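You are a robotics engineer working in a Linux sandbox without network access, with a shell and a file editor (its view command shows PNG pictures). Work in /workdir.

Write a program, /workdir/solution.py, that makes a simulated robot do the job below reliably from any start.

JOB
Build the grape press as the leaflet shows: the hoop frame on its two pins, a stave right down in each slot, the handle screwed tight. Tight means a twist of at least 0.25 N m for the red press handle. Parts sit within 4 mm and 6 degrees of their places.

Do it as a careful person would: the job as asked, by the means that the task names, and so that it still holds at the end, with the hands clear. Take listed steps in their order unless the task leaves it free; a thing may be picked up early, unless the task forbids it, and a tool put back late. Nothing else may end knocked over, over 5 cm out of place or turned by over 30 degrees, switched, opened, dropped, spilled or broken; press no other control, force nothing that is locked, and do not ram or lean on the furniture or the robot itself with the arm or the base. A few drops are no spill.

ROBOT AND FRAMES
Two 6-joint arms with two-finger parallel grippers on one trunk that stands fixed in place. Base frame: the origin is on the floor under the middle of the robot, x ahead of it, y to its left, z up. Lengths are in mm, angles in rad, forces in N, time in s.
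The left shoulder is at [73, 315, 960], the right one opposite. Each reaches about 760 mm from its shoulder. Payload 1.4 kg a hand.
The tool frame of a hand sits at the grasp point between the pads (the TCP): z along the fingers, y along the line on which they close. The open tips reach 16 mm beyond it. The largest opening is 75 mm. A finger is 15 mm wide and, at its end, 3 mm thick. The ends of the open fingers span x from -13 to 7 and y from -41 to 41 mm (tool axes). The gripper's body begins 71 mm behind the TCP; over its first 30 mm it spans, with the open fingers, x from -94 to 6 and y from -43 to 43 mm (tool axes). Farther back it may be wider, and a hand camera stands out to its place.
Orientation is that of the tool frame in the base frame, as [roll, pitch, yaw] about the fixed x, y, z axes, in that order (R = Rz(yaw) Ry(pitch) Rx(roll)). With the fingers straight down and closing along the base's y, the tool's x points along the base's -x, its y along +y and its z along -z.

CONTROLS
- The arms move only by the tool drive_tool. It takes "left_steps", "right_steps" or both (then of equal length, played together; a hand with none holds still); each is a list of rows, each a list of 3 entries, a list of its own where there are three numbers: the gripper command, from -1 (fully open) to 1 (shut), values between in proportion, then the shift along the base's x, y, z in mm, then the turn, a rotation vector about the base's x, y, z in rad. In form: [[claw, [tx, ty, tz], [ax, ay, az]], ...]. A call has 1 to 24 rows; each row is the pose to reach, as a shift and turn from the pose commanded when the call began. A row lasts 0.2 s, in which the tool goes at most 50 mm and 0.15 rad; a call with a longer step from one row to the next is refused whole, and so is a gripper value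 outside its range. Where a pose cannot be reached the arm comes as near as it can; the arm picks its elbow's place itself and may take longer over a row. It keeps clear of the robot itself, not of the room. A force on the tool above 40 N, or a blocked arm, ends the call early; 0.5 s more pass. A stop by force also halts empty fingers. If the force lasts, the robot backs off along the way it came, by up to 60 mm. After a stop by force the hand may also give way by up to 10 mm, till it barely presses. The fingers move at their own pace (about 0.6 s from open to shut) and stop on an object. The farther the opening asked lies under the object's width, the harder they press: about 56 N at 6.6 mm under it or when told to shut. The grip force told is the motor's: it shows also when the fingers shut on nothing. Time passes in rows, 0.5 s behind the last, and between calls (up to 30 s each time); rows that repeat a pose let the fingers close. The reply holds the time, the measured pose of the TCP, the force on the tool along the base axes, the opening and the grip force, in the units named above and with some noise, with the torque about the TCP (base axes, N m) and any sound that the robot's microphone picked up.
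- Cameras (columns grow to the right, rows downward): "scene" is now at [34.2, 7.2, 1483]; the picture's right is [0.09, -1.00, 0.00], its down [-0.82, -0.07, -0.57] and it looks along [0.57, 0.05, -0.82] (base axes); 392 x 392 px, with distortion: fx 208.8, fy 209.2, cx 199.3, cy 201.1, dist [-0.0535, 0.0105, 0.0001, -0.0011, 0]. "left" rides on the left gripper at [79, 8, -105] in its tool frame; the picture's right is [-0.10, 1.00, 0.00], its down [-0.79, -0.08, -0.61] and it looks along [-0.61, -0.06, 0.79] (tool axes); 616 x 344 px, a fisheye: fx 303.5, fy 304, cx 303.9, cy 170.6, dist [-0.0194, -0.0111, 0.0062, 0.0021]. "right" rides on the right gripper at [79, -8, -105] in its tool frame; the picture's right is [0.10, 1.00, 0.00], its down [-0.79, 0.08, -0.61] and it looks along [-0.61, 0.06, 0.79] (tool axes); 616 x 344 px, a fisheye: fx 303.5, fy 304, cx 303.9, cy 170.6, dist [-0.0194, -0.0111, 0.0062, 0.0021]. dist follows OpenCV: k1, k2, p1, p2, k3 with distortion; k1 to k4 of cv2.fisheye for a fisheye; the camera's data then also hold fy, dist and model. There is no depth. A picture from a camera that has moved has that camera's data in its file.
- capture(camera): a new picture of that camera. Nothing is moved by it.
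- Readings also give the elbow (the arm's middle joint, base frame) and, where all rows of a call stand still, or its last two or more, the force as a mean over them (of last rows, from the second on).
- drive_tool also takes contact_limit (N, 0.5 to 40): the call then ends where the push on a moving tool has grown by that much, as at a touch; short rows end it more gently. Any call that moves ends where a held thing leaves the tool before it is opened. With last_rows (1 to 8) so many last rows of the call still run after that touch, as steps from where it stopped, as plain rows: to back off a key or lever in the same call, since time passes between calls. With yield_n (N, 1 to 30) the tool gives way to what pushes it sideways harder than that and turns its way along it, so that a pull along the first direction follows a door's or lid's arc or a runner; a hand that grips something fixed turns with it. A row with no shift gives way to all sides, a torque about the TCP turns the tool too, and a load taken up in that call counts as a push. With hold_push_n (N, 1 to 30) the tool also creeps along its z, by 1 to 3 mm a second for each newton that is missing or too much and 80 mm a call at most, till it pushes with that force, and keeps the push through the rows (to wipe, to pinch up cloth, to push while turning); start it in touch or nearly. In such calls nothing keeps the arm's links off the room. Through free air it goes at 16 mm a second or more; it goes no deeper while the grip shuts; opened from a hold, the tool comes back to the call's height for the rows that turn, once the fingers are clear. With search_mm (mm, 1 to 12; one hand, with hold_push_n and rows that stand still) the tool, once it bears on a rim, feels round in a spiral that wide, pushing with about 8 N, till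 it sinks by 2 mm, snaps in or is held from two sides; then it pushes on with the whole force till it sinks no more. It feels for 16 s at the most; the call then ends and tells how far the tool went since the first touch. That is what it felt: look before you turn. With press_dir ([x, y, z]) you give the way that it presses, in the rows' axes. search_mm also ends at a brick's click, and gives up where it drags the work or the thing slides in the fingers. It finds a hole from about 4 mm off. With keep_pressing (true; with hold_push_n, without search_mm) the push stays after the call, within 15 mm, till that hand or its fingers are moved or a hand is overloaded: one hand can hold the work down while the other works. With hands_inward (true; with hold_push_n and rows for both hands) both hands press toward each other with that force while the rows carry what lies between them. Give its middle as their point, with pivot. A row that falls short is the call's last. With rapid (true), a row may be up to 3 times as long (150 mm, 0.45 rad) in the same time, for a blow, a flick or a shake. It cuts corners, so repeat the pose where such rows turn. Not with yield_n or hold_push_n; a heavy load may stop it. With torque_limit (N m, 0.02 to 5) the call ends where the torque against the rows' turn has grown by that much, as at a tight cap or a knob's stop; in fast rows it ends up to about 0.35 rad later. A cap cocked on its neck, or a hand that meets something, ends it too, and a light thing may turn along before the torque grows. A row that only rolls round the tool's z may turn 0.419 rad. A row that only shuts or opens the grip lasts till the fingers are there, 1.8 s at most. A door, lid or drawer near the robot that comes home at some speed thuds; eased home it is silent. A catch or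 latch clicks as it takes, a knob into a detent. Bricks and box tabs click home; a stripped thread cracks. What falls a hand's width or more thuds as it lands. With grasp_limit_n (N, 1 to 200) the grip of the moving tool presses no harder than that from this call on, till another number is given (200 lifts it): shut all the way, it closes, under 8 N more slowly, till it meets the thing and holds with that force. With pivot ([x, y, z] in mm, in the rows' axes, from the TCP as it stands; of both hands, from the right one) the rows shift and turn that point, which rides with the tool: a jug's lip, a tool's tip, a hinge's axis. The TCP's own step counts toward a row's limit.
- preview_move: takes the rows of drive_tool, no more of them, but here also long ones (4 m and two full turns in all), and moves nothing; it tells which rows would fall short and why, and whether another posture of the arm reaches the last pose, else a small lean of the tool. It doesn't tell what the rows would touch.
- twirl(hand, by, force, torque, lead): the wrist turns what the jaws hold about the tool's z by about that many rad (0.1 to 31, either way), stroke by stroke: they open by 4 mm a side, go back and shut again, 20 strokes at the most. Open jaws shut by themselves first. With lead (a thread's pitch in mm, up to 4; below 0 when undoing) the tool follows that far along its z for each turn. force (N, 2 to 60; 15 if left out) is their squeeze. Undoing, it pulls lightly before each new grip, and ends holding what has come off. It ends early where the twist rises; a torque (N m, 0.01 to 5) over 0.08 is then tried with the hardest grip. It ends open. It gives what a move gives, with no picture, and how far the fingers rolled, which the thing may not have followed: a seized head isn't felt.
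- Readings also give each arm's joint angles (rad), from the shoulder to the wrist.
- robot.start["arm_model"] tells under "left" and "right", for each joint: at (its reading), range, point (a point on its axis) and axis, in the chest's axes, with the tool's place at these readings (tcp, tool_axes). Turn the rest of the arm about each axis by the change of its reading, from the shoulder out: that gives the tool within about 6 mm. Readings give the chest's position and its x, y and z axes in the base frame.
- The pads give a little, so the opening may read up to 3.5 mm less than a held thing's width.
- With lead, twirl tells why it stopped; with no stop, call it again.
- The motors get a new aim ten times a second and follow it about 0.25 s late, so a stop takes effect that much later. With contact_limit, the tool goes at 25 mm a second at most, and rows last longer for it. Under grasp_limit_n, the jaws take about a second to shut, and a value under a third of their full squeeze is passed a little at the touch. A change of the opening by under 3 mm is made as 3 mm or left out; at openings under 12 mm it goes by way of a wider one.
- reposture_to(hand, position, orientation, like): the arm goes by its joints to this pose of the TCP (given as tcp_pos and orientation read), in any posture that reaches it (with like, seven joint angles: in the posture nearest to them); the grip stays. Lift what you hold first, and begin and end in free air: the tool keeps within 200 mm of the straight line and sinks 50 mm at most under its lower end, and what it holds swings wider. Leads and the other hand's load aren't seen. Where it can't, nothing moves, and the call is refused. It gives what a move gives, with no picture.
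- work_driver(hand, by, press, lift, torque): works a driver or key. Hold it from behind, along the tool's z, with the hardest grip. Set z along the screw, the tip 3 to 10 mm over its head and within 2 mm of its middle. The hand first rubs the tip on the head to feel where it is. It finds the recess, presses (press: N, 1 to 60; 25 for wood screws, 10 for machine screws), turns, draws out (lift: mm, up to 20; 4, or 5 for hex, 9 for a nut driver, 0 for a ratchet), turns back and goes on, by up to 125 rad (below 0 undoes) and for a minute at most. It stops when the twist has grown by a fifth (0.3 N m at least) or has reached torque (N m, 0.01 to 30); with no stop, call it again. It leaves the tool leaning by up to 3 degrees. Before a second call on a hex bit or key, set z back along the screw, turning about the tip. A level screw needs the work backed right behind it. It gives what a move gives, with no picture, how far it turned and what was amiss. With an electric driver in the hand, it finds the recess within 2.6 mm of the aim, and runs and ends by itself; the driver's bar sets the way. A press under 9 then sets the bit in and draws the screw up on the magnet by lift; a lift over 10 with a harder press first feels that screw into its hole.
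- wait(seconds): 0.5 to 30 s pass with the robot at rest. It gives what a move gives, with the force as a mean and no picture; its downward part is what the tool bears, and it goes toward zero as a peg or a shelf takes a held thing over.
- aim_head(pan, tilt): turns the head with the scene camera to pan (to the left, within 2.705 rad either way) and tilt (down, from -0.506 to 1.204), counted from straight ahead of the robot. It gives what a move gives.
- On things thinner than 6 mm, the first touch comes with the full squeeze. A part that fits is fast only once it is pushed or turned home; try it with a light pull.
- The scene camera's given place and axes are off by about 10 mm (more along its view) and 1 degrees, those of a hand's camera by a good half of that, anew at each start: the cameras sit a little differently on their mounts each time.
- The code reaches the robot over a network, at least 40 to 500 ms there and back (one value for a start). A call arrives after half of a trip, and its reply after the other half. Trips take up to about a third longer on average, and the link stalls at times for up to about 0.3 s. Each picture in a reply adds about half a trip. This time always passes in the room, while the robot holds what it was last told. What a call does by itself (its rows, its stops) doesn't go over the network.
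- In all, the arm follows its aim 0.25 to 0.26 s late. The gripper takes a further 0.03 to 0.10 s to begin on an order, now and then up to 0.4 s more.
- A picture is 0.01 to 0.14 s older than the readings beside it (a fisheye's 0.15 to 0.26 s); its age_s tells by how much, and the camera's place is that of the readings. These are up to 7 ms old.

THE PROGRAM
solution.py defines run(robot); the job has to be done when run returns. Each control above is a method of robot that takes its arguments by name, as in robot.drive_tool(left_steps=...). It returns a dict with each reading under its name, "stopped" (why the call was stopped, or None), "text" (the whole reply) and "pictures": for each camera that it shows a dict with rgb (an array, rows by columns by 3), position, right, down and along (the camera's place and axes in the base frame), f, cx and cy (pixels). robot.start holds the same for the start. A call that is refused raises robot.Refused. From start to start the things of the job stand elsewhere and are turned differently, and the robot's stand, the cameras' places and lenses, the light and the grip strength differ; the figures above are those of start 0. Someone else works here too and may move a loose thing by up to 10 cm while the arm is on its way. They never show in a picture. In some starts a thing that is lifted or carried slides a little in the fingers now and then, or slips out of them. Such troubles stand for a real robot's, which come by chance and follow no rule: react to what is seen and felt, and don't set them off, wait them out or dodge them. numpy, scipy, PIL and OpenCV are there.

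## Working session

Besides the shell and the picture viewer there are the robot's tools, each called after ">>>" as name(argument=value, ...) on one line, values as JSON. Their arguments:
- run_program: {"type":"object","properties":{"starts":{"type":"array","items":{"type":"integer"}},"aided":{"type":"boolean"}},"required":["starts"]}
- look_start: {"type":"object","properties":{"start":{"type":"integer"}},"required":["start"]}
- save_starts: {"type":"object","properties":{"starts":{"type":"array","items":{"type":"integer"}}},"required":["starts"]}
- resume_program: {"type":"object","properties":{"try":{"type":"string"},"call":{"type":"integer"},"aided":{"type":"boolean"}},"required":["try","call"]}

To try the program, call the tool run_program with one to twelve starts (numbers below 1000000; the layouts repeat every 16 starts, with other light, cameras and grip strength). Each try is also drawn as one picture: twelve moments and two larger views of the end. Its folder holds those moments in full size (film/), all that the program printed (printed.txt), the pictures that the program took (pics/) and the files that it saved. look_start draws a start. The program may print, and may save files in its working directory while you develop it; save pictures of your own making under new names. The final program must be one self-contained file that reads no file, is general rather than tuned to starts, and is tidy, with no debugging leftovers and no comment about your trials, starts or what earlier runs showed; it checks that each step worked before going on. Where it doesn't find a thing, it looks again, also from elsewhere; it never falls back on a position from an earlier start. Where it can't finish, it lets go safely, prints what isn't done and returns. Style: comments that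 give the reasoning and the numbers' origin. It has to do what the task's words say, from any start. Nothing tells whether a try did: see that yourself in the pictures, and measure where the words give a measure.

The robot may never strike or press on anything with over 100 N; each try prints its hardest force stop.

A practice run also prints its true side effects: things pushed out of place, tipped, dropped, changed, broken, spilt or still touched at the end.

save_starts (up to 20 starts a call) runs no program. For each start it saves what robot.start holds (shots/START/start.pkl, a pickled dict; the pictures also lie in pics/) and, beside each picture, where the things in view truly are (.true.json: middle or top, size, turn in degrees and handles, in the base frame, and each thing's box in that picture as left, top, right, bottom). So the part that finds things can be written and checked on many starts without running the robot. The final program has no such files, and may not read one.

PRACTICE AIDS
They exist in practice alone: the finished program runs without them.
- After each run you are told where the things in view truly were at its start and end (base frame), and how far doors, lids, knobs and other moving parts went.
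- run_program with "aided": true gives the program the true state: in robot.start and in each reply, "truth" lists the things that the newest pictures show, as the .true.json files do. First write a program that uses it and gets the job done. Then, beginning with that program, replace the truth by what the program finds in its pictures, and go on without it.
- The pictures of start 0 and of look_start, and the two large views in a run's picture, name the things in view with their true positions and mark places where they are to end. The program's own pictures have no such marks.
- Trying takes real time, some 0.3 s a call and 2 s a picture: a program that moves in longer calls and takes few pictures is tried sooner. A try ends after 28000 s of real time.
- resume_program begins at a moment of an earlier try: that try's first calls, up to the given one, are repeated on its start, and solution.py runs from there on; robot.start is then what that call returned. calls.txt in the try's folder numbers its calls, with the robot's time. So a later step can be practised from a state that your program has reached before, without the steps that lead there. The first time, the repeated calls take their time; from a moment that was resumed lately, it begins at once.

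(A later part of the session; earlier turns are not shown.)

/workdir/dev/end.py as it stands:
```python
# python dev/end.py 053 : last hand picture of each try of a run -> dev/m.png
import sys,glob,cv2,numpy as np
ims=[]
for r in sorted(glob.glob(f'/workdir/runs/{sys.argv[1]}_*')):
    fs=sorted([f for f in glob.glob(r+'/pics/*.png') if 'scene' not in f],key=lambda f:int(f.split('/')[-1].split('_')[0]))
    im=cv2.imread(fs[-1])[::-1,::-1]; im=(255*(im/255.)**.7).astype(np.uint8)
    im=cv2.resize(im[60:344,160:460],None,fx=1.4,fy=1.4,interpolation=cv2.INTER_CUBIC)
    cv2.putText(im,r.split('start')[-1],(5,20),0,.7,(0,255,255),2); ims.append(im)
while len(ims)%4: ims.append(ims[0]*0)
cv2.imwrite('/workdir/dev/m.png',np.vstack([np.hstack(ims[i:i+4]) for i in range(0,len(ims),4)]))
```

View /workdir/dev/m.png

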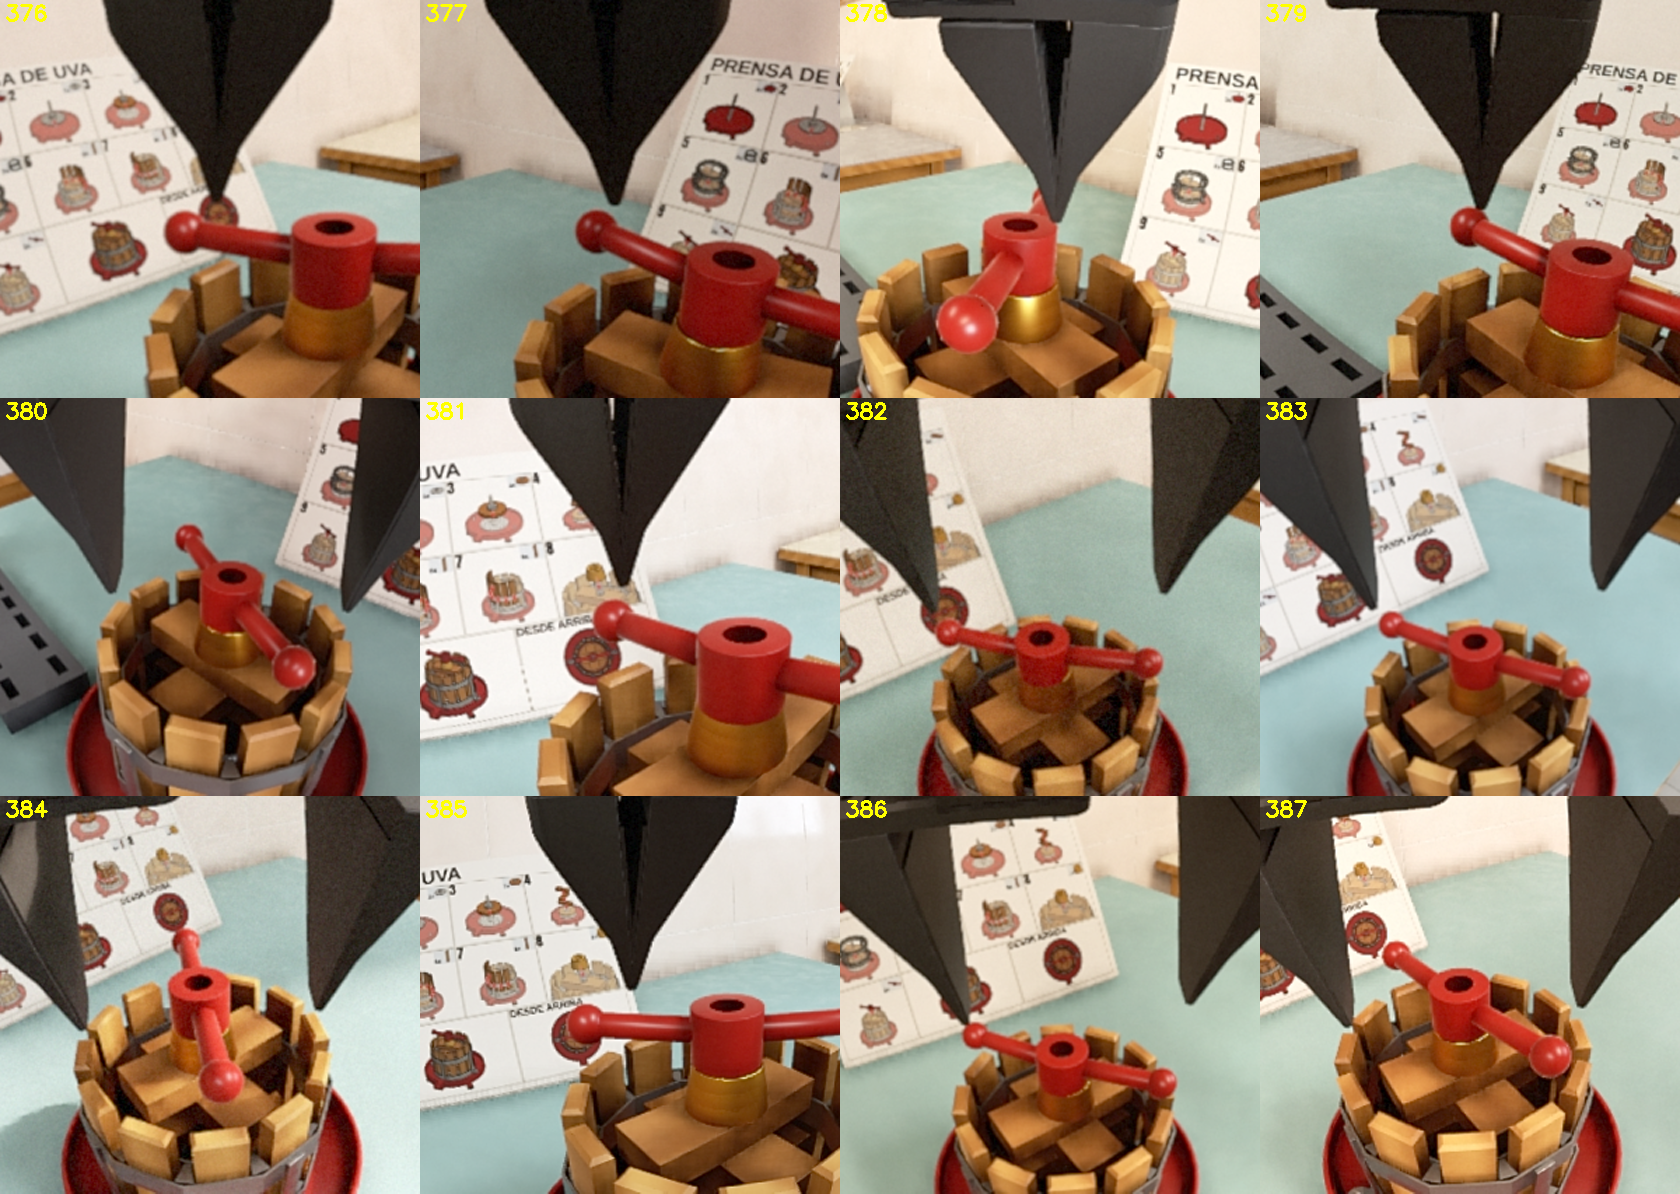

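>>> run_program(starts=[369,388,389,390,391,392,393,394,395,396,397,398])

```text
start 369: the program ran to its end; ended at 1771 s after 931 calls; force stops 0; side effects: none; picture: runs/102_start369/film.png
truly, at the start (base frame, mm): grape press base middle [658.0, 88.0, 830.0], turned -86.0 degrees; steel strainer middle [754.0, -110.0, 751.0], turned -83.0 degrees; round pressing board middle [732.0, -276.0, 755.0], turned -52.0 degrees; pressing block middle [621.0, -101.0, 749.0], turned -72.0 degrees; pressing block middle [521.0, -101.0, 749.0], turned -100.0 degrees; pressing block middle [456.0, -93.0, 749.0], turned 81.0 degrees; brass thrust collar middle [569.0, -322.0, 751.0], turned -170.0 degrees; slotted hoop frame middle [694.0, 389.0, 782.0], turned -69.0 degrees; oak stave middle [468.0, 490.0, 802.0], turned -86.0 degrees; oak stave middle [471.0, 448.0, 802.0], turned -86.0 degrees; oak stave middle [474.0, 406.0, 802.0], turned -86.0 degrees; oak stave middle [477.0, 364.0, 802.0], turned -86.0 degrees; oak stave middle [480.0, 322.0, 802.0], turned -86.0 degrees; oak stave middle [483.0, 280.0, 802.0], turned -86.0 degrees; oak stave middle [519.0, 493.0, 802.0], turned -86.0 degrees; oak stave middle [523.0, 452.0, 802.0], turned -86.0 degrees
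truly, at the end (base frame, mm): grape press base middle [527.0, 124.0, 830.0], turned -77.0 degrees; steel strainer middle [537.0, 126.0, 785.0], turned -70.0 degrees; round pressing board middle [537.0, 128.0, 811.0], turned 13.0 degrees; pressing block middle [539.0, 128.0, 871.0], turned 106.0 degrees; pressing block middle [538.0, 128.0, 853.0], turned -165.0 degrees; pressing block middle [539.0, 127.0, 835.0], turned 103.0 degrees; brass thrust collar middle [537.0, 127.0, 891.0], turned -121.0 degrees; slotted hoop frame middle [538.0, 127.0, 816.0], turned -77.0 degrees; oak stave middle [553.0, 61.0, 832.0], turned -167.0 degrees; oak stave middle [602.0, 107.0, 832.0], turned -107.0 degrees; oak stave middle [588.0, 173.0, 832.0], turned -47.0 degrees; oak stave middle [558.0, 192.0, 832.0], turned 163.0 degrees; oak stave middle [473.0, 148.0, 832.0], turned -107.0 degrees; oak stave middle [488.0, 82.0, 832.0], turned -47.0 degrees; oak stave middle [584.0, 77.0, 832.0], turned -137.0 degrees; oak stave middle [604.0, 142.0, 832.0], turned -77.0 degrees
The press is built.

start 388: the program ran to its end; ended at 1329 s after 694 calls; force stops 0; side effects: none; picture: runs/102_start388/film.png
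truly, at the start (base frame, mm): grape press base middle [486.0, 107.0, 830.0], turned -86.0 degrees; steel strainer middle [620.0, -127.0, 751.0], turned -91.0 degrees; round pressing board middle [624.0, -309.0, 755.0], turned -78.0 degrees; pressing block middle [452.0, -318.0, 749.0], turned -40.0 degrees; pressing block middle [426.0, -90.0, 749.0], turned -104.0 degrees; pressing block middle [343.0, -77.0, 749.0], turned -91.0 degrees; brass thrust collar middle [427.0, -196.0, 751.0], turned 65.0 degrees; slotted hoop frame middle [503.0, 393.0, 782.0], turned -92.0 degrees; oak stave middle [321.0, 510.0, 802.0], turned -90.0 degrees; oak stave middle [321.0, 468.0, 802.0], turned -90.0 degrees; oak stave middle [321.0, 426.0, 802.0], turned -90.0 degrees; oak stave middle [321.0, 384.0, 802.0], turned -90.0 degrees; oak stave middle [321.0, 342.0, 802.0], turned -90.0 degrees; oak stave middle [321.0, 300.0, 802.0], turned -90.0 degrees; oak stave middle [373.0, 510.0, 802.0], turned -90.0 degrees; oak stave middle [373.0, 468.0, 802.0], turned -90.0 degrees
truly, at the end (base frame, mm): grape press base middle [408.0, 88.0, 830.0], turned -85.0 degrees; steel strainer middle [418.0, 90.0, 785.0], turned -55.0 degrees; round pressing board middle [420.0, 88.0, 811.0], turned -53.0 degrees; pressing block middle [418.0, 88.0, 871.0], turned 96.0 degrees; pressing block middle [419.0, 88.0, 835.0], turned -83.0 degrees; pressing block middle [418.0, 88.0, 853.0], turned 6.0 degrees; brass thrust collar middle [418.0, 89.0, 891.0], turned 113.0 degrees; slotted hoop frame middle [419.0, 90.0, 816.0], turned -84.0 degrees; oak stave middle [426.0, 22.0, 832.0], turned -174.0 degrees; oak stave middle [481.0, 62.0, 832.0], turned -114.0 degrees; oak stave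 middle [474.0, 129.0, 832.0], turned 126.0 degrees; oak stave middle [412.0, 158.0, 832.0], turned -174.0 degrees; oak stave middle [357.0, 118.0, 832.0], turned -114.0 degrees; oak stave middle [364.0, 50.0, 832.0], turned -55.0 degrees; oak stave middle [458.0, 34.0, 832.0], turned -144.0 degrees; oak stave middle [486.0, 96.0, 832.0], turned -84.0 degrees
The press is built.

start 389: the program ran to its end; ended at 1526 s after 780 calls; force stops 0; side effects: none; picture: runs/102_start389/film.png
truly, at the start (base frame, mm): grape press base middle [570.0, 1.0, 830.0], turned -180.0 degrees; steel strainer middle [619.0, -247.0, 751.0], turned 168.0 degrees; round pressing board middle [706.0, -440.0, 755.0], turned 52.0 degrees; pressing block middle [517.0, -194.0, 749.0], turned -92.0 degrees; pressing block middle [452.0, -208.0, 749.0], turned -85.0 degrees; pressing block middle [367.0, -199.0, 749.0], turned -76.0 degrees; brass thrust collar middle [408.0, -81.0, 751.0], turned 113.0 degrees; slotted hoop frame middle [604.0, 275.0, 782.0], turned -79.0 degrees; oak stave middle [417.0, 380.0, 802.0], turned -91.0 degrees; oak stave middle [417.0, 338.0, 802.0], turned -91.0 degrees; oak stave middle [417.0, 296.0, 802.0], turned -91.0 degrees; oak stave middle [416.0, 254.0, 802.0], turned -91.0 degrees; oak stave middle [416.0, 212.0, 802.0], turned -91.0 degrees; oak stave middle [415.0, 170.0, 802.0], turned -91.0 degrees; oak stave middle [469.0, 380.0, 802.0], turned -91.0 degrees; oak stave middle [469.0, 338.0, 802.0], turned -91.0 degrees
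truly, at the end (base frame, mm): grape press base middle [442.0, -1.0, 830.0], turned 177.0 degrees; steel strainer middle [440.0, -12.0, 785.0], turned -162.0 degrees; round pressing board middle [440.0, -11.0, 811.0], turned 107.0 degrees; pressing block middle [441.0, -10.0, 871.0], turned 175.0 degrees; pressing block middle [442.0, -10.0, 835.0], turned 175.0 degrees; pressing block middle [441.0, -10.0, 853.0], turned -92.0 degrees; brass thrust collar middle [440.0, -11.0, 891.0], turned 131.0 degrees; slotted hoop frame middle [441.0, -11.0, 816.0], turned -3.0 degrees; oak stave middle [373.0, -7.0, 832.0], turned -93.0 degrees; oak stave middle [403.0, -68.0, 832.0], turned 147.0 degrees; oak stave middle [471.0, -72.0, 832.0], turned -154.0 degrees; oak stave middle [508.0, -15.0, 832.0], turned -93.0 degrees; oak stave middle [479.0, 46.0, 832.0], turned -33.0 degrees; oak stave middle [410.0, 50.0, 832.0], turned -153.0 degrees; oak stave middle [380.0, -42.0, 832.0], turned 117.0 degrees; oak stave middle [436.0, -79.0, 832.0], turned 177.0 degrees
The press is built.

start 390: the program ran to its end; ended at 1508 s after 771 calls; force stops 0; side effects: none; picture: runs/102_start390/film.png
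truly, at the start (base frame, mm): grape press base middle [479.0, 3.0, 830.0], turned -87.0 degrees; steel strainer middle [622.0, -216.0, 751.0], turned -93.0 degrees; round pressing board middle [600.0, -350.0, 755.0], turned -90.0 degrees; pressing block middle [745.0, -374.0, 749.0], turned 125.0 degrees; pressing block middle [382.0, -182.0, 749.0], turned -94.0 degrees; pressing block middle [448.0, -310.0, 749.0], turned -82.0 degrees; brass thrust collar middle [515.0, -209.0, 751.0], turned 67.0 degrees; slotted hoop frame middle [566.0, 287.0, 782.0], turned -96.0 degrees; oak stave middle [371.0, 402.0, 802.0], turned -90.0 degrees; oak stave middle [371.0, 360.0, 802.0], turned -90.0 degrees; oak stave middle [371.0, 318.0, 802.0], turned -90.0 degrees; oak stave middle [371.0, 276.0, 802.0], turned -90.0 degrees; oak stave middle [371.0, 234.0, 802.0], turned -90.0 degrees; oak stave middle [371.0, 192.0, 802.0], turned -90.0 degrees; oak stave middle [423.0, 402.0, 802.0], turned -90.0 degrees; oak stave middle [423.0, 360.0, 802.0], turned -90.0 degrees
truly, at the end (base frame, mm): grape press base middle [436.0, 11.0, 830.0], turned -90.0 degrees; steel strainer middle [446.0, 11.0, 785.0], turned -60.0 degrees; round pressing board middle [448.0, 12.0, 811.0], turned -36.0 degrees; pressing block middle [447.0, 11.0, 871.0], turned -91.0 degrees; pressing block middle [447.0, 12.0, 835.0], turned -90.0 degrees; pressing block middle [446.0, 13.0, 853.0], turned 0.0 degrees; brass thrust collar middle [446.0, 12.0, 891.0], turned 122.0 degrees; slotted hoop frame middle [447.0, 12.0, 816.0], turned -90.0 degrees; oak stave middle [447.0, -56.0, 832.0], turned 180.0 degrees; oak stave middle [506.0, -22.0, 832.0], turned -120.0 degrees; oak stave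 middle [506.0, 46.0, 832.0], turned -60.0 degrees; oak stave middle [447.0, 80.0, 832.0], turned 180.0 degrees; oak stave middle [388.0, 46.0, 832.0], turned -120.0 degrees; oak stave middle [388.0, -22.0, 832.0], turned -60.0 degrees; oak stave middle [481.0, -47.0, 832.0], turned -150.0 degrees; oak stave middle [515.0, 12.0, 832.0], turned -90.0 degrees
collar: stopped in row 6 (right hand): the held thing left the tool; the commanded pose is now the measured one
The press is built.

start 391: the program ran to its end; ended at 1321 s after 661 calls; force stops 0; side effects: none; picture: runs/102_start391/film.png
truly, at the start (base frame, mm): grape press base middle [408.0, 57.0, 830.0], turned -88.0 degrees; steel strainer middle [536.0, -158.0, 751.0], turned 174.0 degrees; round pressing board middle [484.0, -389.0, 755.0], turned 129.0 degrees; pressing block middle [418.0, -136.0, 749.0], turned -83.0 degrees; pressing block middle [342.0, -186.0, 749.0], turned -107.0 degrees; pressing block middle [258.0, -170.0, 749.0], turned 64.0 degrees; brass thrust collar middle [456.0, -264.0, 751.0], turned -69.0 degrees; slotted hoop frame middle [490.0, 339.0, 782.0], turned -97.0 degrees; oak stave middle [263.0, 443.0, 802.0], turned -81.0 degrees; oak stave middle [269.0, 402.0, 802.0], turned -81.0 degrees; oak stave middle [276.0, 360.0, 802.0], turned -81.0 degrees; oak stave middle [282.0, 319.0, 802.0], turned -81.0 degrees; oak stave middle [288.0, 277.0, 802.0], turned -81.0 degrees; oak stave middle [295.0, 236.0, 802.0], turned -81.0 degrees; oak stave middle [315.0, 451.0, 802.0], turned -81.0 degrees; oak stave middle [321.0, 410.0, 802.0], turned -81.0 degrees
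truly, at the end (base frame, mm): grape press base middle [408.0, 57.0, 830.0], turned -88.0 degrees; steel strainer middle [418.0, 57.0, 785.0], turned -168.0 degrees; round pressing board middle [417.0, 58.0, 811.0], turned 179.0 degrees; pressing block middle [419.0, 57.0, 835.0], turned -88.0 degrees; pressing block middle [419.0, 57.0, 853.0], turned -179.0 degrees; pressing block middle [419.0, 56.0, 871.0], turned 93.0 degrees; brass thrust collar middle [419.0, 56.0, 891.0], turned -32.0 degrees; slotted hoop frame middle [419.0, 58.0, 816.0], turned -89.0 degrees; oak stave middle [420.0, -10.0, 832.0], turned -179.0 degrees; oak stave middle [478.0, 26.0, 832.0], turned -119.0 degrees; oak stave middle [476.0, 94.0, 832.0], turned 122.0 degrees; oak stave middle [417.0, 126.0, 832.0], turned -178.0 degrees; oak stave middle [359.0, 91.0, 832.0], turned -118.0 degrees; oak stave middle [361.0, 23.0, 832.0], turned -59.0 degrees; oak stave middle [454.0, 1.0, 832.0], turned -149.0 degrees; oak stave middle [487.0, 60.0, 832.0], turned -88.0 degrees
strainer: stopped in row 5 (right hand): the held thing left the tool; the commanded pose is now the measured one
The press is built.

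start 392: the program ran to its end; ended at 1428 s after 706 calls; force stops 0; side effects: none; picture: runs/102_start392/film.png
truly, at the start (base frame, mm): grape press base middle [584.0, 41.0, 830.0], turned -92.0 degrees; steel strainer middle [594.0, -207.0, 751.0], turned -77.0 degrees; round pressing board middle [620.0, -389.0, 755.0], turned -74.0 degrees; pressing block middle [441.0, -275.0, 749.0], turned -46.0 degrees; pressing block middle [453.0, -162.0, 749.0], turned -115.0 degrees; pressing block middle [384.0, -103.0, 749.0], turned -92.0 degrees; brass thrust collar middle [489.0, -405.0, 751.0], turned 98.0 degrees; slotted hoop frame middle [588.0, 312.0, 782.0], turned -87.0 degrees; oak stave middle [371.0, 436.0, 802.0], turned -86.0 degrees; oak stave middle [374.0, 394.0, 802.0], turned -86.0 degrees; oak stave middle [377.0, 352.0, 802.0], turned -86.0 degrees; oak stave middle [380.0, 310.0, 802.0], turned -86.0 degrees; oak stave middle [384.0, 268.0, 802.0], turned -86.0 degrees; oak stave middle [387.0, 226.0, 802.0], turned -86.0 degrees; oak stave middle [423.0, 440.0, 802.0], turned -86.0 degrees; oak stave middle [426.0, 398.0, 802.0], turned -86.0 degrees
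truly, at the end (base frame, mm): grape press base middle [455.0, 22.0, 830.0], turned -88.0 degrees; steel strainer middle [467.0, 22.0, 785.0], turned -46.0 degrees; round pressing board middle [465.0, 22.0, 811.0], turned -20.0 degrees; pressing block middle [465.0, 23.0, 853.0], turned 2.0 degrees; pressing block middle [465.0, 22.0, 835.0], turned -89.0 degrees; pressing block middle [467.0, 23.0, 871.0], turned -89.0 degrees; brass thrust collar middle [466.0, 22.0, 891.0], turned 157.0 degrees; slotted hoop frame middle [466.0, 22.0, 816.0], turned 92.0 degrees; oak stave middle [467.0, -46.0, 832.0], turned -178.0 degrees; oak stave middle [525.0, -11.0, 832.0], turned -118.0 degrees; oak stave middle [523.0, 58.0, 832.0], turned 121.0 degrees; oak stave middle [464.0, 90.0, 832.0], turned -179.0 degrees; oak stave middle [406.0, 54.0, 832.0], turned -118.0 degrees; oak stave middle [408.0, -13.0, 832.0], turned -58.0 degrees; oak stave middle [501.0, -36.0, 832.0], turned -148.0 degrees; oak stave middle [533.0, 24.0, 832.0], turned -88.0 degrees
The press is built.

start 393: the program ran to its end; ended at 1435 s after 681 calls; force stops 0; side effects: none; picture: runs/102_start393/film.png
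truly, at the start (base frame, mm): grape press base middle [410.0, -409.0, 830.0], turned -135.0 degrees; steel strainer middle [376.0, -653.0, 751.0], turned 42.0 degrees; round pressing board middle [282.0, -785.0, 755.0], turned 148.0 degrees; pressing block middle [253.0, -551.0, 749.0], turned 120.0 degrees; pressing block middle [122.0, -516.0, 749.0], turned 8.0 degrees; pressing block middle [253.0, -324.0, 749.0], turned -141.0 degrees; brass thrust collar middle [183.0, -636.0, 751.0], turned -36.0 degrees; slotted hoop frame middle [642.0, -267.0, 782.0], turned -152.0 degrees; oak stave middle [588.0, -17.0, 802.0], turned -132.0 degrees; oak stave middle [560.0, -48.0, 802.0], turned -132.0 degrees; oak stave middle [532.0, -80.0, 802.0], turned -132.0 degrees; oak stave middle [504.0, -111.0, 802.0], turned -132.0 degrees; oak stave middle [476.0, -142.0, 802.0], turned -132.0 degrees; oak stave middle [448.0, -173.0, 802.0], turned -132.0 degrees; oak stave middle [627.0, -52.0, 802.0], turned -132.0 degrees; oak stave middle [599.0, -83.0, 802.0], turned -132.0 degrees
truly, at the end (base frame, mm): grape press base middle [410.0, -409.0, 830.0], turned -135.0 degrees; steel strainer middle [417.0, -416.0, 785.0], turned 74.0 degrees; round pressing board middle [417.0, -416.0, 811.0], turned -155.0 degrees; pressing block middle [417.0, -417.0, 871.0], turned -138.0 degrees; pressing block middle [417.0, -416.0, 853.0], turned -45.0 degrees; pressing block middle [419.0, -416.0, 835.0], turned 43.0 degrees; brass thrust collar middle [417.0, -418.0, 891.0], turned 14.0 degrees; slotted hoop frame middle [418.0, -417.0, 816.0], turned -135.0 degrees; oak stave middle [370.0, -465.0, 832.0], turned 135.0 degrees; oak stave middle [401.0, -482.0, 832.0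], turned 165.0 degrees; oak stave middle [466.0, -465.0, 832.0], turned -135.0 degrees; oak stave middle [483.0, -399.0, 832.0], turned 105.0 degrees; oak stave middle [435.0, -351.0, 832.0], turned 165.0 degrees; oak stave middle [352.0, -400.0, 832.0], turned -105.0 degrees; oak stave middle [370.0, -369.0, 832.0], turned -135.0 degrees; oak stave middle [436.0, -483.0, 832.0], turned -165.0 degrees
block 2: stopped in row 4 (right hand): the held thing left the tool; the commanded pose is now the measured one
block 2: stopped in row 6 (right hand): the held thing left the tool; the commanded pose is now the measured one
The press is built.

start 394: the program ran to its end; ended at 497 s after 231 calls; force stops 0; side effects: none; picture: runs/102_start394/film.png
truly, at the start (base frame, mm): grape press base middle [527.0, -7.0, 830.0], turned -96.0 degrees; steel strainer middle [620.0, -208.0, 751.0], turned -97.0 degrees; round pressing board middle [702.0, -409.0, 755.0], turned -30.0 degrees; pressing block middle [499.0, -209.0, 749.0], turned -93.0 degrees; pressing block middle [434.0, -223.0, 749.0], turned -90.0 degrees; pressing block middle [350.0, -171.0, 749.0], turned 88.0 degrees; brass thrust collar middle [543.0, -335.0, 751.0], turned -169.0 degrees; slotted hoop frame middle [606.0, 295.0, 782.0], turned -95.0 degrees; oak stave middle [408.0, 384.0, 802.0], turned -90.0 degrees; oak stave middle [408.0, 342.0, 802.0], turned -90.0 degrees; oak stave middle [407.0, 300.0, 802.0], turned -90.0 degrees; oak stave middle [407.0, 258.0, 802.0], turned -90.0 degrees; oak stave middle [407.0, 216.0, 802.0], turned -90.0 degrees; oak stave middle [407.0, 174.0, 802.0], turned -90.0 degrees; oak stave middle [460.0, 384.0, 802.0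], turned -90.0 degrees; oak stave middle [460.0, 342.0, 802.0], turned -90.0 degrees
truly, at the end (base frame, mm): grape press base middle [439.0, 3.0, 830.0], turned -96.0 degrees; steel strainer middle [448.0, 1.0, 785.0], turned -76.0 degrees; round pressing board middle [448.0, 1.0, 811.0], turned 1.0 degrees; pressing block middle [451.0, 2.0, 835.0], turned -99.0 degrees; pressing block middle [373.0, -238.0, 749.0], turned -108.0 degrees; pressing block middle [341.0, -229.0, 749.0], turned 72.0 degrees; brass thrust collar middle [543.0, -335.0, 751.0], turned -169.0 degrees; slotted hoop frame middle [606.0, 295.0, 782.0], turned -95.0 degrees; oak stave middle [408.0, 384.0, 802.0], turned -90.0 degrees; oak stave middle [408.0, 342.0, 802.0], turned -90.0 degrees; oak stave middle [407.0, 300.0, 802.0], turned -90.0 degrees; oak stave middle [407.0, 258.0, 802.0], turned -90.0 degrees; oak stave middle [407.0, 216.0, 802.0], turned -90.0 degrees; oak stave middle [407.0, 174.0, 802.0], turned -90.0 degrees; oak stave middle [460.0, 384.0, 802.0], turned -90.0 degrees; oak stave middle [460.0, 342.0, 802.0], turned -90.0 degrees
block 2: the fingers came down on the block
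block 2: the fingers came down on the block
block 2: the fingers came down on the block
block 2: the fingers came down on the block
block 2: the fingers came down on the block
block 2: the fingers came down on the block
block 2: the fingers came down on the block
block 2: the fingers came down on the block
Not done: block 2, block 3, frame, blocks in line, stave 1, stave 2, stave 3, stave 4, stave 5, stave 6, stave 7, stave 8, stave 9, stave 10, stave 11, stave 12, blocks in line, collar, blocks in line, handle, handle tight, top block in line

start 395: the program ran to its end; ended at 1460 s after 737 calls; force stops 0; side effects: none; picture: runs/102_start395/film.png
truly, at the start (base frame, mm): grape press base middle [586.0, -104.0, 830.0], turned -98.0 degrees; steel strainer middle [670.0, -305.0, 751.0], turned -90.0 degrees; round pressing board middle [757.0, -455.0, 755.0], turned 54.0 degrees; pressing block middle [554.0, -309.0, 749.0], turned -83.0 degrees; pressing block middle [498.0, -295.0, 749.0], turned -90.0 degrees; pressing block middle [420.0, -299.0, 749.0], turned 100.0 degrees; brass thrust collar middle [622.0, -464.0, 751.0], turned -73.0 degrees; slotted hoop frame middle [655.0, 157.0, 782.0], turned -95.0 degrees; oak stave middle [461.0, 312.0, 802.0], turned -93.0 degrees; oak stave middle [458.0, 270.0, 802.0], turned -93.0 degrees; oak stave middle [456.0, 228.0, 802.0], turned -93.0 degrees; oak stave middle [454.0, 186.0, 802.0], turned -93.0 degrees; oak stave middle [452.0, 144.0, 802.0], turned -93.0 degrees; oak stave middle [450.0, 102.0, 802.0], turned -93.0 degrees; oak stave middle [512.0, 309.0, 802.0], turned -93.0 degrees; oak stave middle [510.0, 267.0, 802.0], turned -93.0 degrees
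truly, at the end (base frame, mm): grape press base middle [484.0, -61.0, 830.0], turned -105.0 degrees; steel strainer middle [493.0, -64.0, 785.0], turned -60.0 degrees; round pressing board middle [494.0, -63.0, 811.0], turned 92.0 degrees; pressing block middle [495.0, -65.0, 871.0], turned 73.0 degrees; pressing block middle [495.0, -65.0, 835.0], turned -105.0 degrees; pressing block middle [496.0, -63.0, 853.0], turned 164.0 degrees; brass thrust collar middle [495.0, -64.0, 891.0], turned -34.0 degrees; slotted hoop frame middle [495.0, -63.0, 816.0], turned -105.0 degrees; oak stave middle [512.0, -129.0, 832.0], turned -165.0 degrees; oak stave middle [560.0, -81.0, 832.0], turned -105.0 degrees; oak stave middle [477.0, -129.0, 832.0], turned -16.0 degrees; oak stave middle [543.0, -16.0, 832.0], turned -45.0 degrees; oak stave middle [447.0, -15.0, 832.0], turned -135.0 degrees; oak stave middle [429.0, -81.0, 832.0], turned -75.0 degrees; oak stave middle [543.0, -111.0, 832.0], turned -135.0 degrees; oak stave middle [560.0, -46.0, 832.0], turned -75.0 degrees
The press is built.

start 396: the program ran to its end; ended at 1466 s after 773 calls; force stops 0; side effects: none; picture: runs/102_start396/film.png
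truly, at the start (base frame, mm): grape press base middle [476.0, -50.0, 830.0], turned -90.0 degrees; steel strainer middle [555.0, -268.0, 751.0], turned -88.0 degrees; round pressing board middle [640.0, -463.0, 755.0], turned -24.0 degrees; pressing block middle [659.0, -28.0, 749.0], turned -63.0 degrees; pressing block middle [394.0, -265.0, 749.0], turned -115.0 degrees; pressing block middle [308.0, -72.0, 749.0], turned 93.0 degrees; brass thrust collar middle [678.0, -342.0, 751.0], turned -121.0 degrees; slotted hoop frame middle [554.0, 218.0, 782.0], turned -93.0 degrees; oak stave middle [354.0, 343.0, 802.0], turned -95.0 degrees; oak stave middle [350.0, 302.0, 802.0], turned -95.0 degrees; oak stave middle [347.0, 260.0, 802.0], turned -95.0 degrees; oak stave middle [343.0, 218.0, 802.0], turned -95.0 degrees; oak stave middle [340.0, 176.0, 802.0], turned -95.0 degrees; oak stave middle [336.0, 134.0, 802.0], turned -95.0 degrees; oak stave middle [405.0, 339.0, 802.0], turned -95.0 degrees; oak stave middle [402.0, 297.0, 802.0], turned -95.0 degrees
truly, at the end (base frame, mm): grape press base middle [409.0, -37.0, 830.0], turned -93.0 degrees; steel strainer middle [419.0, -37.0, 785.0], turned -49.0 degrees; round pressing board middle [419.0, -38.0, 811.0], turned 38.0 degrees; pressing block middle [421.0, -37.0, 871.0], turned -91.0 degrees; pressing block middle [421.0, -37.0, 835.0], turned -91.0 degrees; pressing block middle [419.0, -37.0, 853.0], turned -2.0 degrees; brass thrust collar middle [420.0, -37.0, 891.0], turned -69.0 degrees; slotted hoop frame middle [420.0, -37.0, 816.0], turned -93.0 degrees; oak stave middle [417.0, -105.0, 832.0], turned 177.0 degrees; oak stave middle [477.0, -74.0, 832.0], turned -123.0 degrees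; oak stave middle [481.0, -7.0, 832.0], turned -63.0 degrees; oak stave middle [423.0, 31.0, 832.0], turned 177.0 degrees; oak stave middle [363.0, 0.0, 832.0], turned -123.0 degrees; oak stave middle [360.0, -68.0, 832.0], turned -63.0 degrees; oak stave middle [451.0, -97.0, 832.0], turned -153.0 degrees; oak stave middle [488.0, -41.0, 832.0], turned -93.0 degrees
The press is built.

start 397: the program ran to its end; ended at 1493 s after 758 calls; force stops 0; side effects: none; picture: runs/102_start397/film.png
truly, at the start (base frame, mm): grape press base middle [530.0, 59.0, 830.0], turned -93.0 degrees; steel strainer middle [606.0, -188.0, 751.0], turned 96.0 degrees; round pressing board middle [595.0, -357.0, 755.0], turned -180.0 degrees; pressing block middle [483.0, -143.0, 749.0], turned -92.0 degrees; pressing block middle [396.0, -157.0, 749.0], turned -73.0 degrees; pressing block middle [313.0, -83.0, 749.0], turned -95.0 degrees; brass thrust collar middle [355.0, -254.0, 751.0], turned 13.0 degrees; slotted hoop frame middle [565.0, 329.0, 782.0], turned -91.0 degrees; oak stave middle [321.0, 440.0, 802.0], turned -87.0 degrees; oak stave middle [324.0, 398.0, 802.0], turned -87.0 degrees; oak stave middle [326.0, 356.0, 802.0], turned -87.0 degrees; oak stave middle [328.0, 314.0, 802.0], turned -87.0 degrees; oak stave middle [331.0, 272.0, 802.0], turned -87.0 degrees; oak stave middle [333.0, 230.0, 802.0], turned -87.0 degrees; oak stave middle [373.0, 443.0, 802.0], turned -87.0 degrees; oak stave middle [375.0, 401.0, 802.0], turned -87.0 degrees
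truly, at the end (base frame, mm): grape press base middle [422.0, 36.0, 830.0], turned -87.0 degrees; round pressing board middle [432.0, 36.0, 811.0], turned -135.0 degrees; pressing block middle [432.0, 37.0, 835.0], turned -87.0 degrees; pressing block middle [435.0, 35.0, 853.0], turned 3.0 degrees; pressing block middle [434.0, 35.0, 871.0], turned -88.0 degrees; brass thrust collar middle [435.0, 36.0, 891.0], turned 61.0 degrees; slotted hoop frame middle [433.0, 37.0, 816.0], turned 93.0 degrees; oak stave middle [436.0, -30.0, 832.0], turned -177.0 degrees; oak stave middle [493.0, 6.0, 832.0], turned -117.0 degrees; oak stave middle [490.0, 74.0, 832.0], turned 123.0 degrees; oak stave middle [430.0, 105.0, 832.0], turned -177.0 degrees; oak stave middle [373.0, 68.0, 832.0], turned -117.0 degrees; oak stave middle [376.0, 0.0, 832.0], turned -57.0 degrees; oak stave middle [469.0, -20.0, 832.0], turned -147.0 degrees; oak stave middle [501.0, 40.0, 832.0], turned -87.0 degrees; oak stave middle [464.0, 98.0, 832.0], turned 153.0 degrees
The press is built.

start 398: the program ran to its end; ended at 1392 s after 653 calls; force stops 0; side effects: none; picture: runs/102_start398/film.png
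truly, at the start (base frame, mm): grape press base middle [432.0, 37.0, 830.0], turned -93.0 degrees; steel strainer middle [542.0, -160.0, 751.0], turned -82.0 degrees; round pressing board middle [545.0, -349.0, 755.0], turned -174.0 degrees; pressing block middle [409.0, -160.0, 749.0], turned -84.0 degrees; pressing block middle [321.0, -154.0, 749.0], turned -82.0 degrees; pressing block middle [402.0, -280.0, 749.0], turned -168.0 degrees; brass thrust collar middle [361.0, -407.0, 751.0], turned -58.0 degrees; slotted hoop frame middle [501.0, 317.0, 782.0], turned -92.0 degrees; oak stave middle [263.0, 455.0, 802.0], turned -77.0 degrees; oak stave middle [272.0, 414.0, 802.0], turned -77.0 degrees; oak stave middle [281.0, 374.0, 802.0], turned -77.0 degrees; oak stave middle [291.0, 333.0, 802.0], turned -77.0 degrees; oak stave middle [300.0, 292.0, 802.0], turned -77.0 degrees; oak stave middle [309.0, 251.0, 802.0], turned -77.0 degrees; oak stave middle [314.0, 467.0, 802.0], turned -77.0 degrees; oak stave middle [323.0, 426.0, 802.0], turned -77.0 degrees
truly, at the end (base frame, mm): grape press base middle [432.0, 37.0, 830.0], turned -94.0 degrees; steel strainer middle [441.0, 36.0, 785.0], turned -52.0 degrees; round pressing board middle [442.0, 36.0, 811.0], turned -123.0 degrees; pressing block middle [443.0, 35.0, 835.0], turned -91.0 degrees; pressing block middle [443.0, 36.0, 853.0], turned -1.0 degrees; pressing block middle [442.0, 35.0, 871.0], turned -92.0 degrees; brass thrust collar middle [443.0, 37.0, 891.0], turned -2.0 degrees; slotted hoop frame middle [442.0, 37.0, 816.0], turned -94.0 degrees; oak stave middle [438.0, -31.0, 832.0], turned 177.0 degrees; oak stave middle [499.0, -1.0, 832.0], turned -123.0 degrees; oak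 stave middle [503.0, 67.0, 832.0], turned 116.0 degrees; oak stave middle [447.0, 105.0, 832.0], turned -4.0 degrees; oak stave middle [386.0, 74.0, 832.0], turned -124.0 degrees; oak stave middle [382.0, 6.0, 832.0], turned -64.0 degrees; oak stave middle [473.0, -24.0, 832.0], turned -154.0 degrees; oak stave middle [510.0, 32.0, 832.0], turned -93.0 degrees
The press is built.
```

```bash
cd /workdir && python dev/end.py 102
```

```text
(no output)
```

View /workdir/dev/m.png

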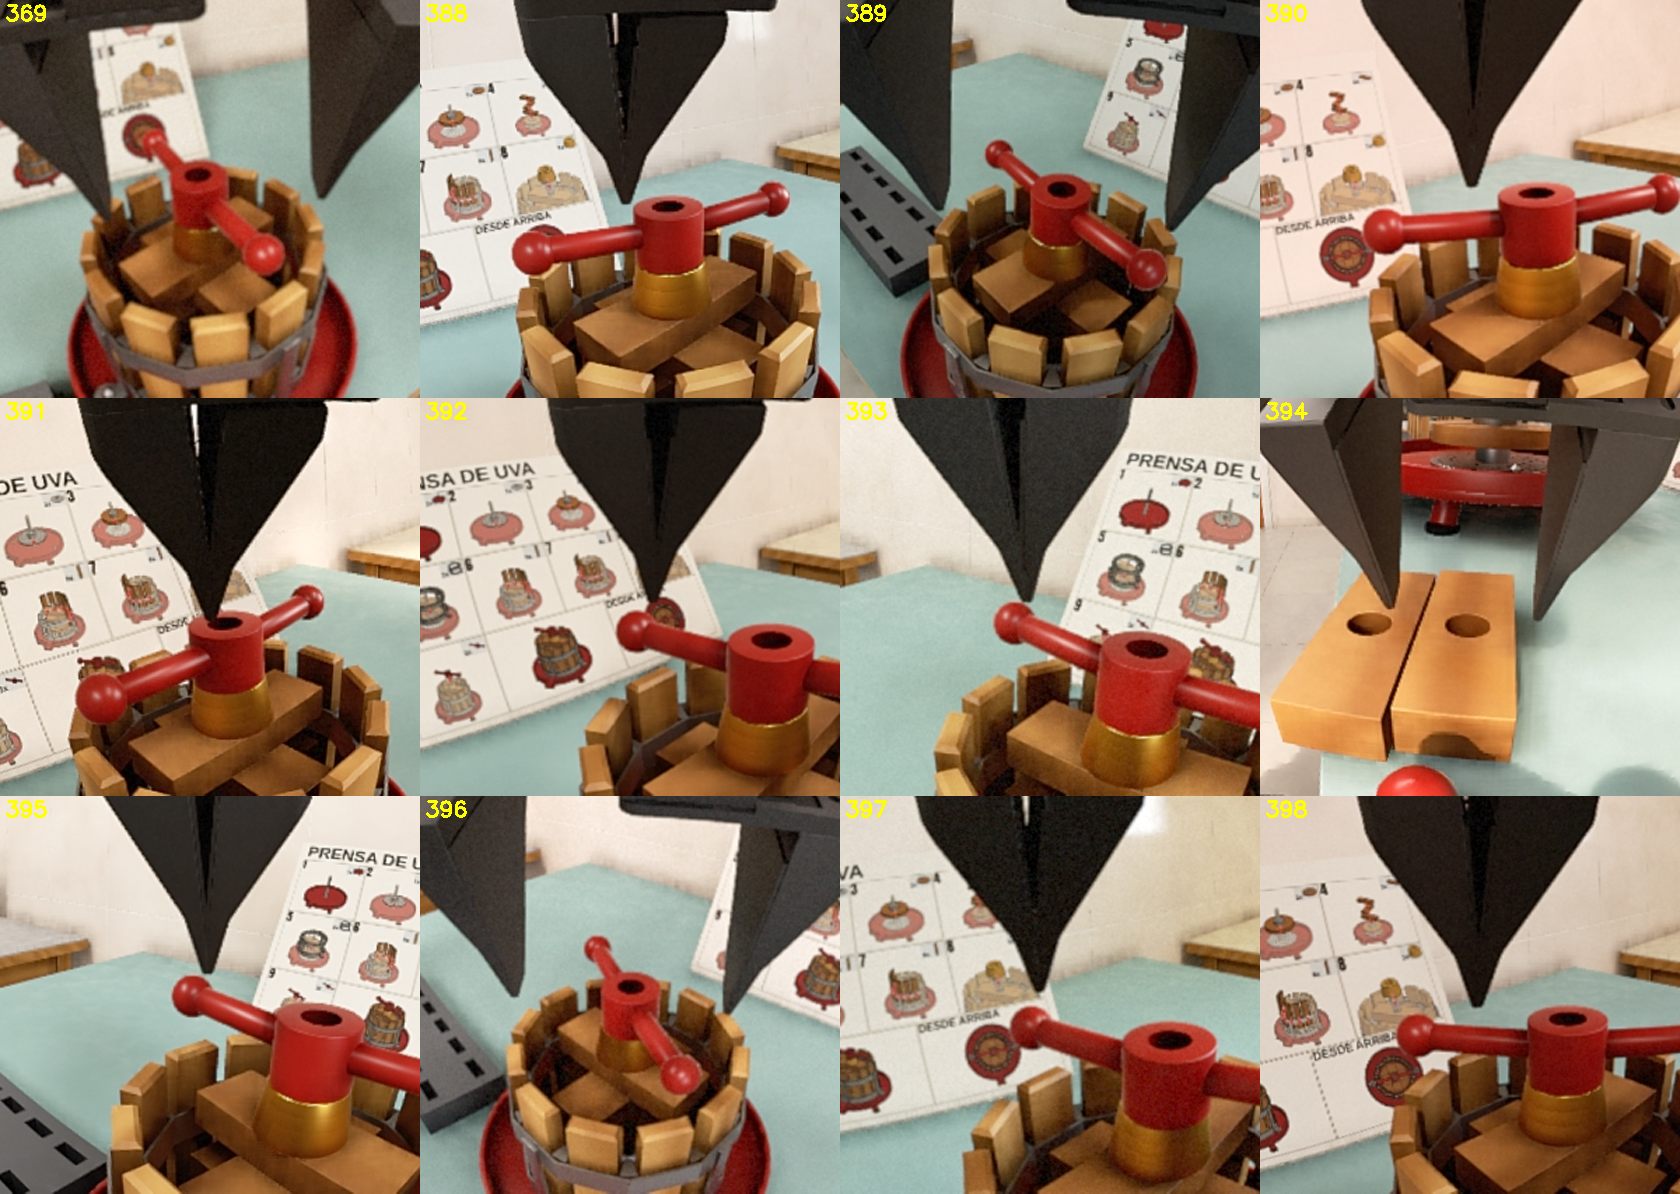

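```bash
cd /workdir && cmp solution.py /tmp/solution_101.py && echo same && wc -l solution.py && ls runs/102_start394 | head -20 && cat runs/102_start394/printed.txt && wc -l runs/102_start394/calls.txt
```

```text
same
2655 solution.py
calls.txt
film
film.png
pics
printed.txt
solution.py
block 2: the fingers came down on the block
block 2: the fingers came down on the block
block 2: the fingers came down on the block
block 2: the fingers came down on the block
block 2: the fingers came down on the block
block 2: the fingers came down on the block
block 2: the fingers came down on the block
block 2: the fingers came down on the block
Not done: block 2, block 3, frame, blocks in line, stave 1, stave 2, stave 3, stave 4, stave 5, stave 6, stave 7, stave 8, stave 9, stave 10, stave 11, stave 12, blocks in line, collar, blocks in line, handle, handle tight, top block in line
231 runs/102_start394/calls.txt
```

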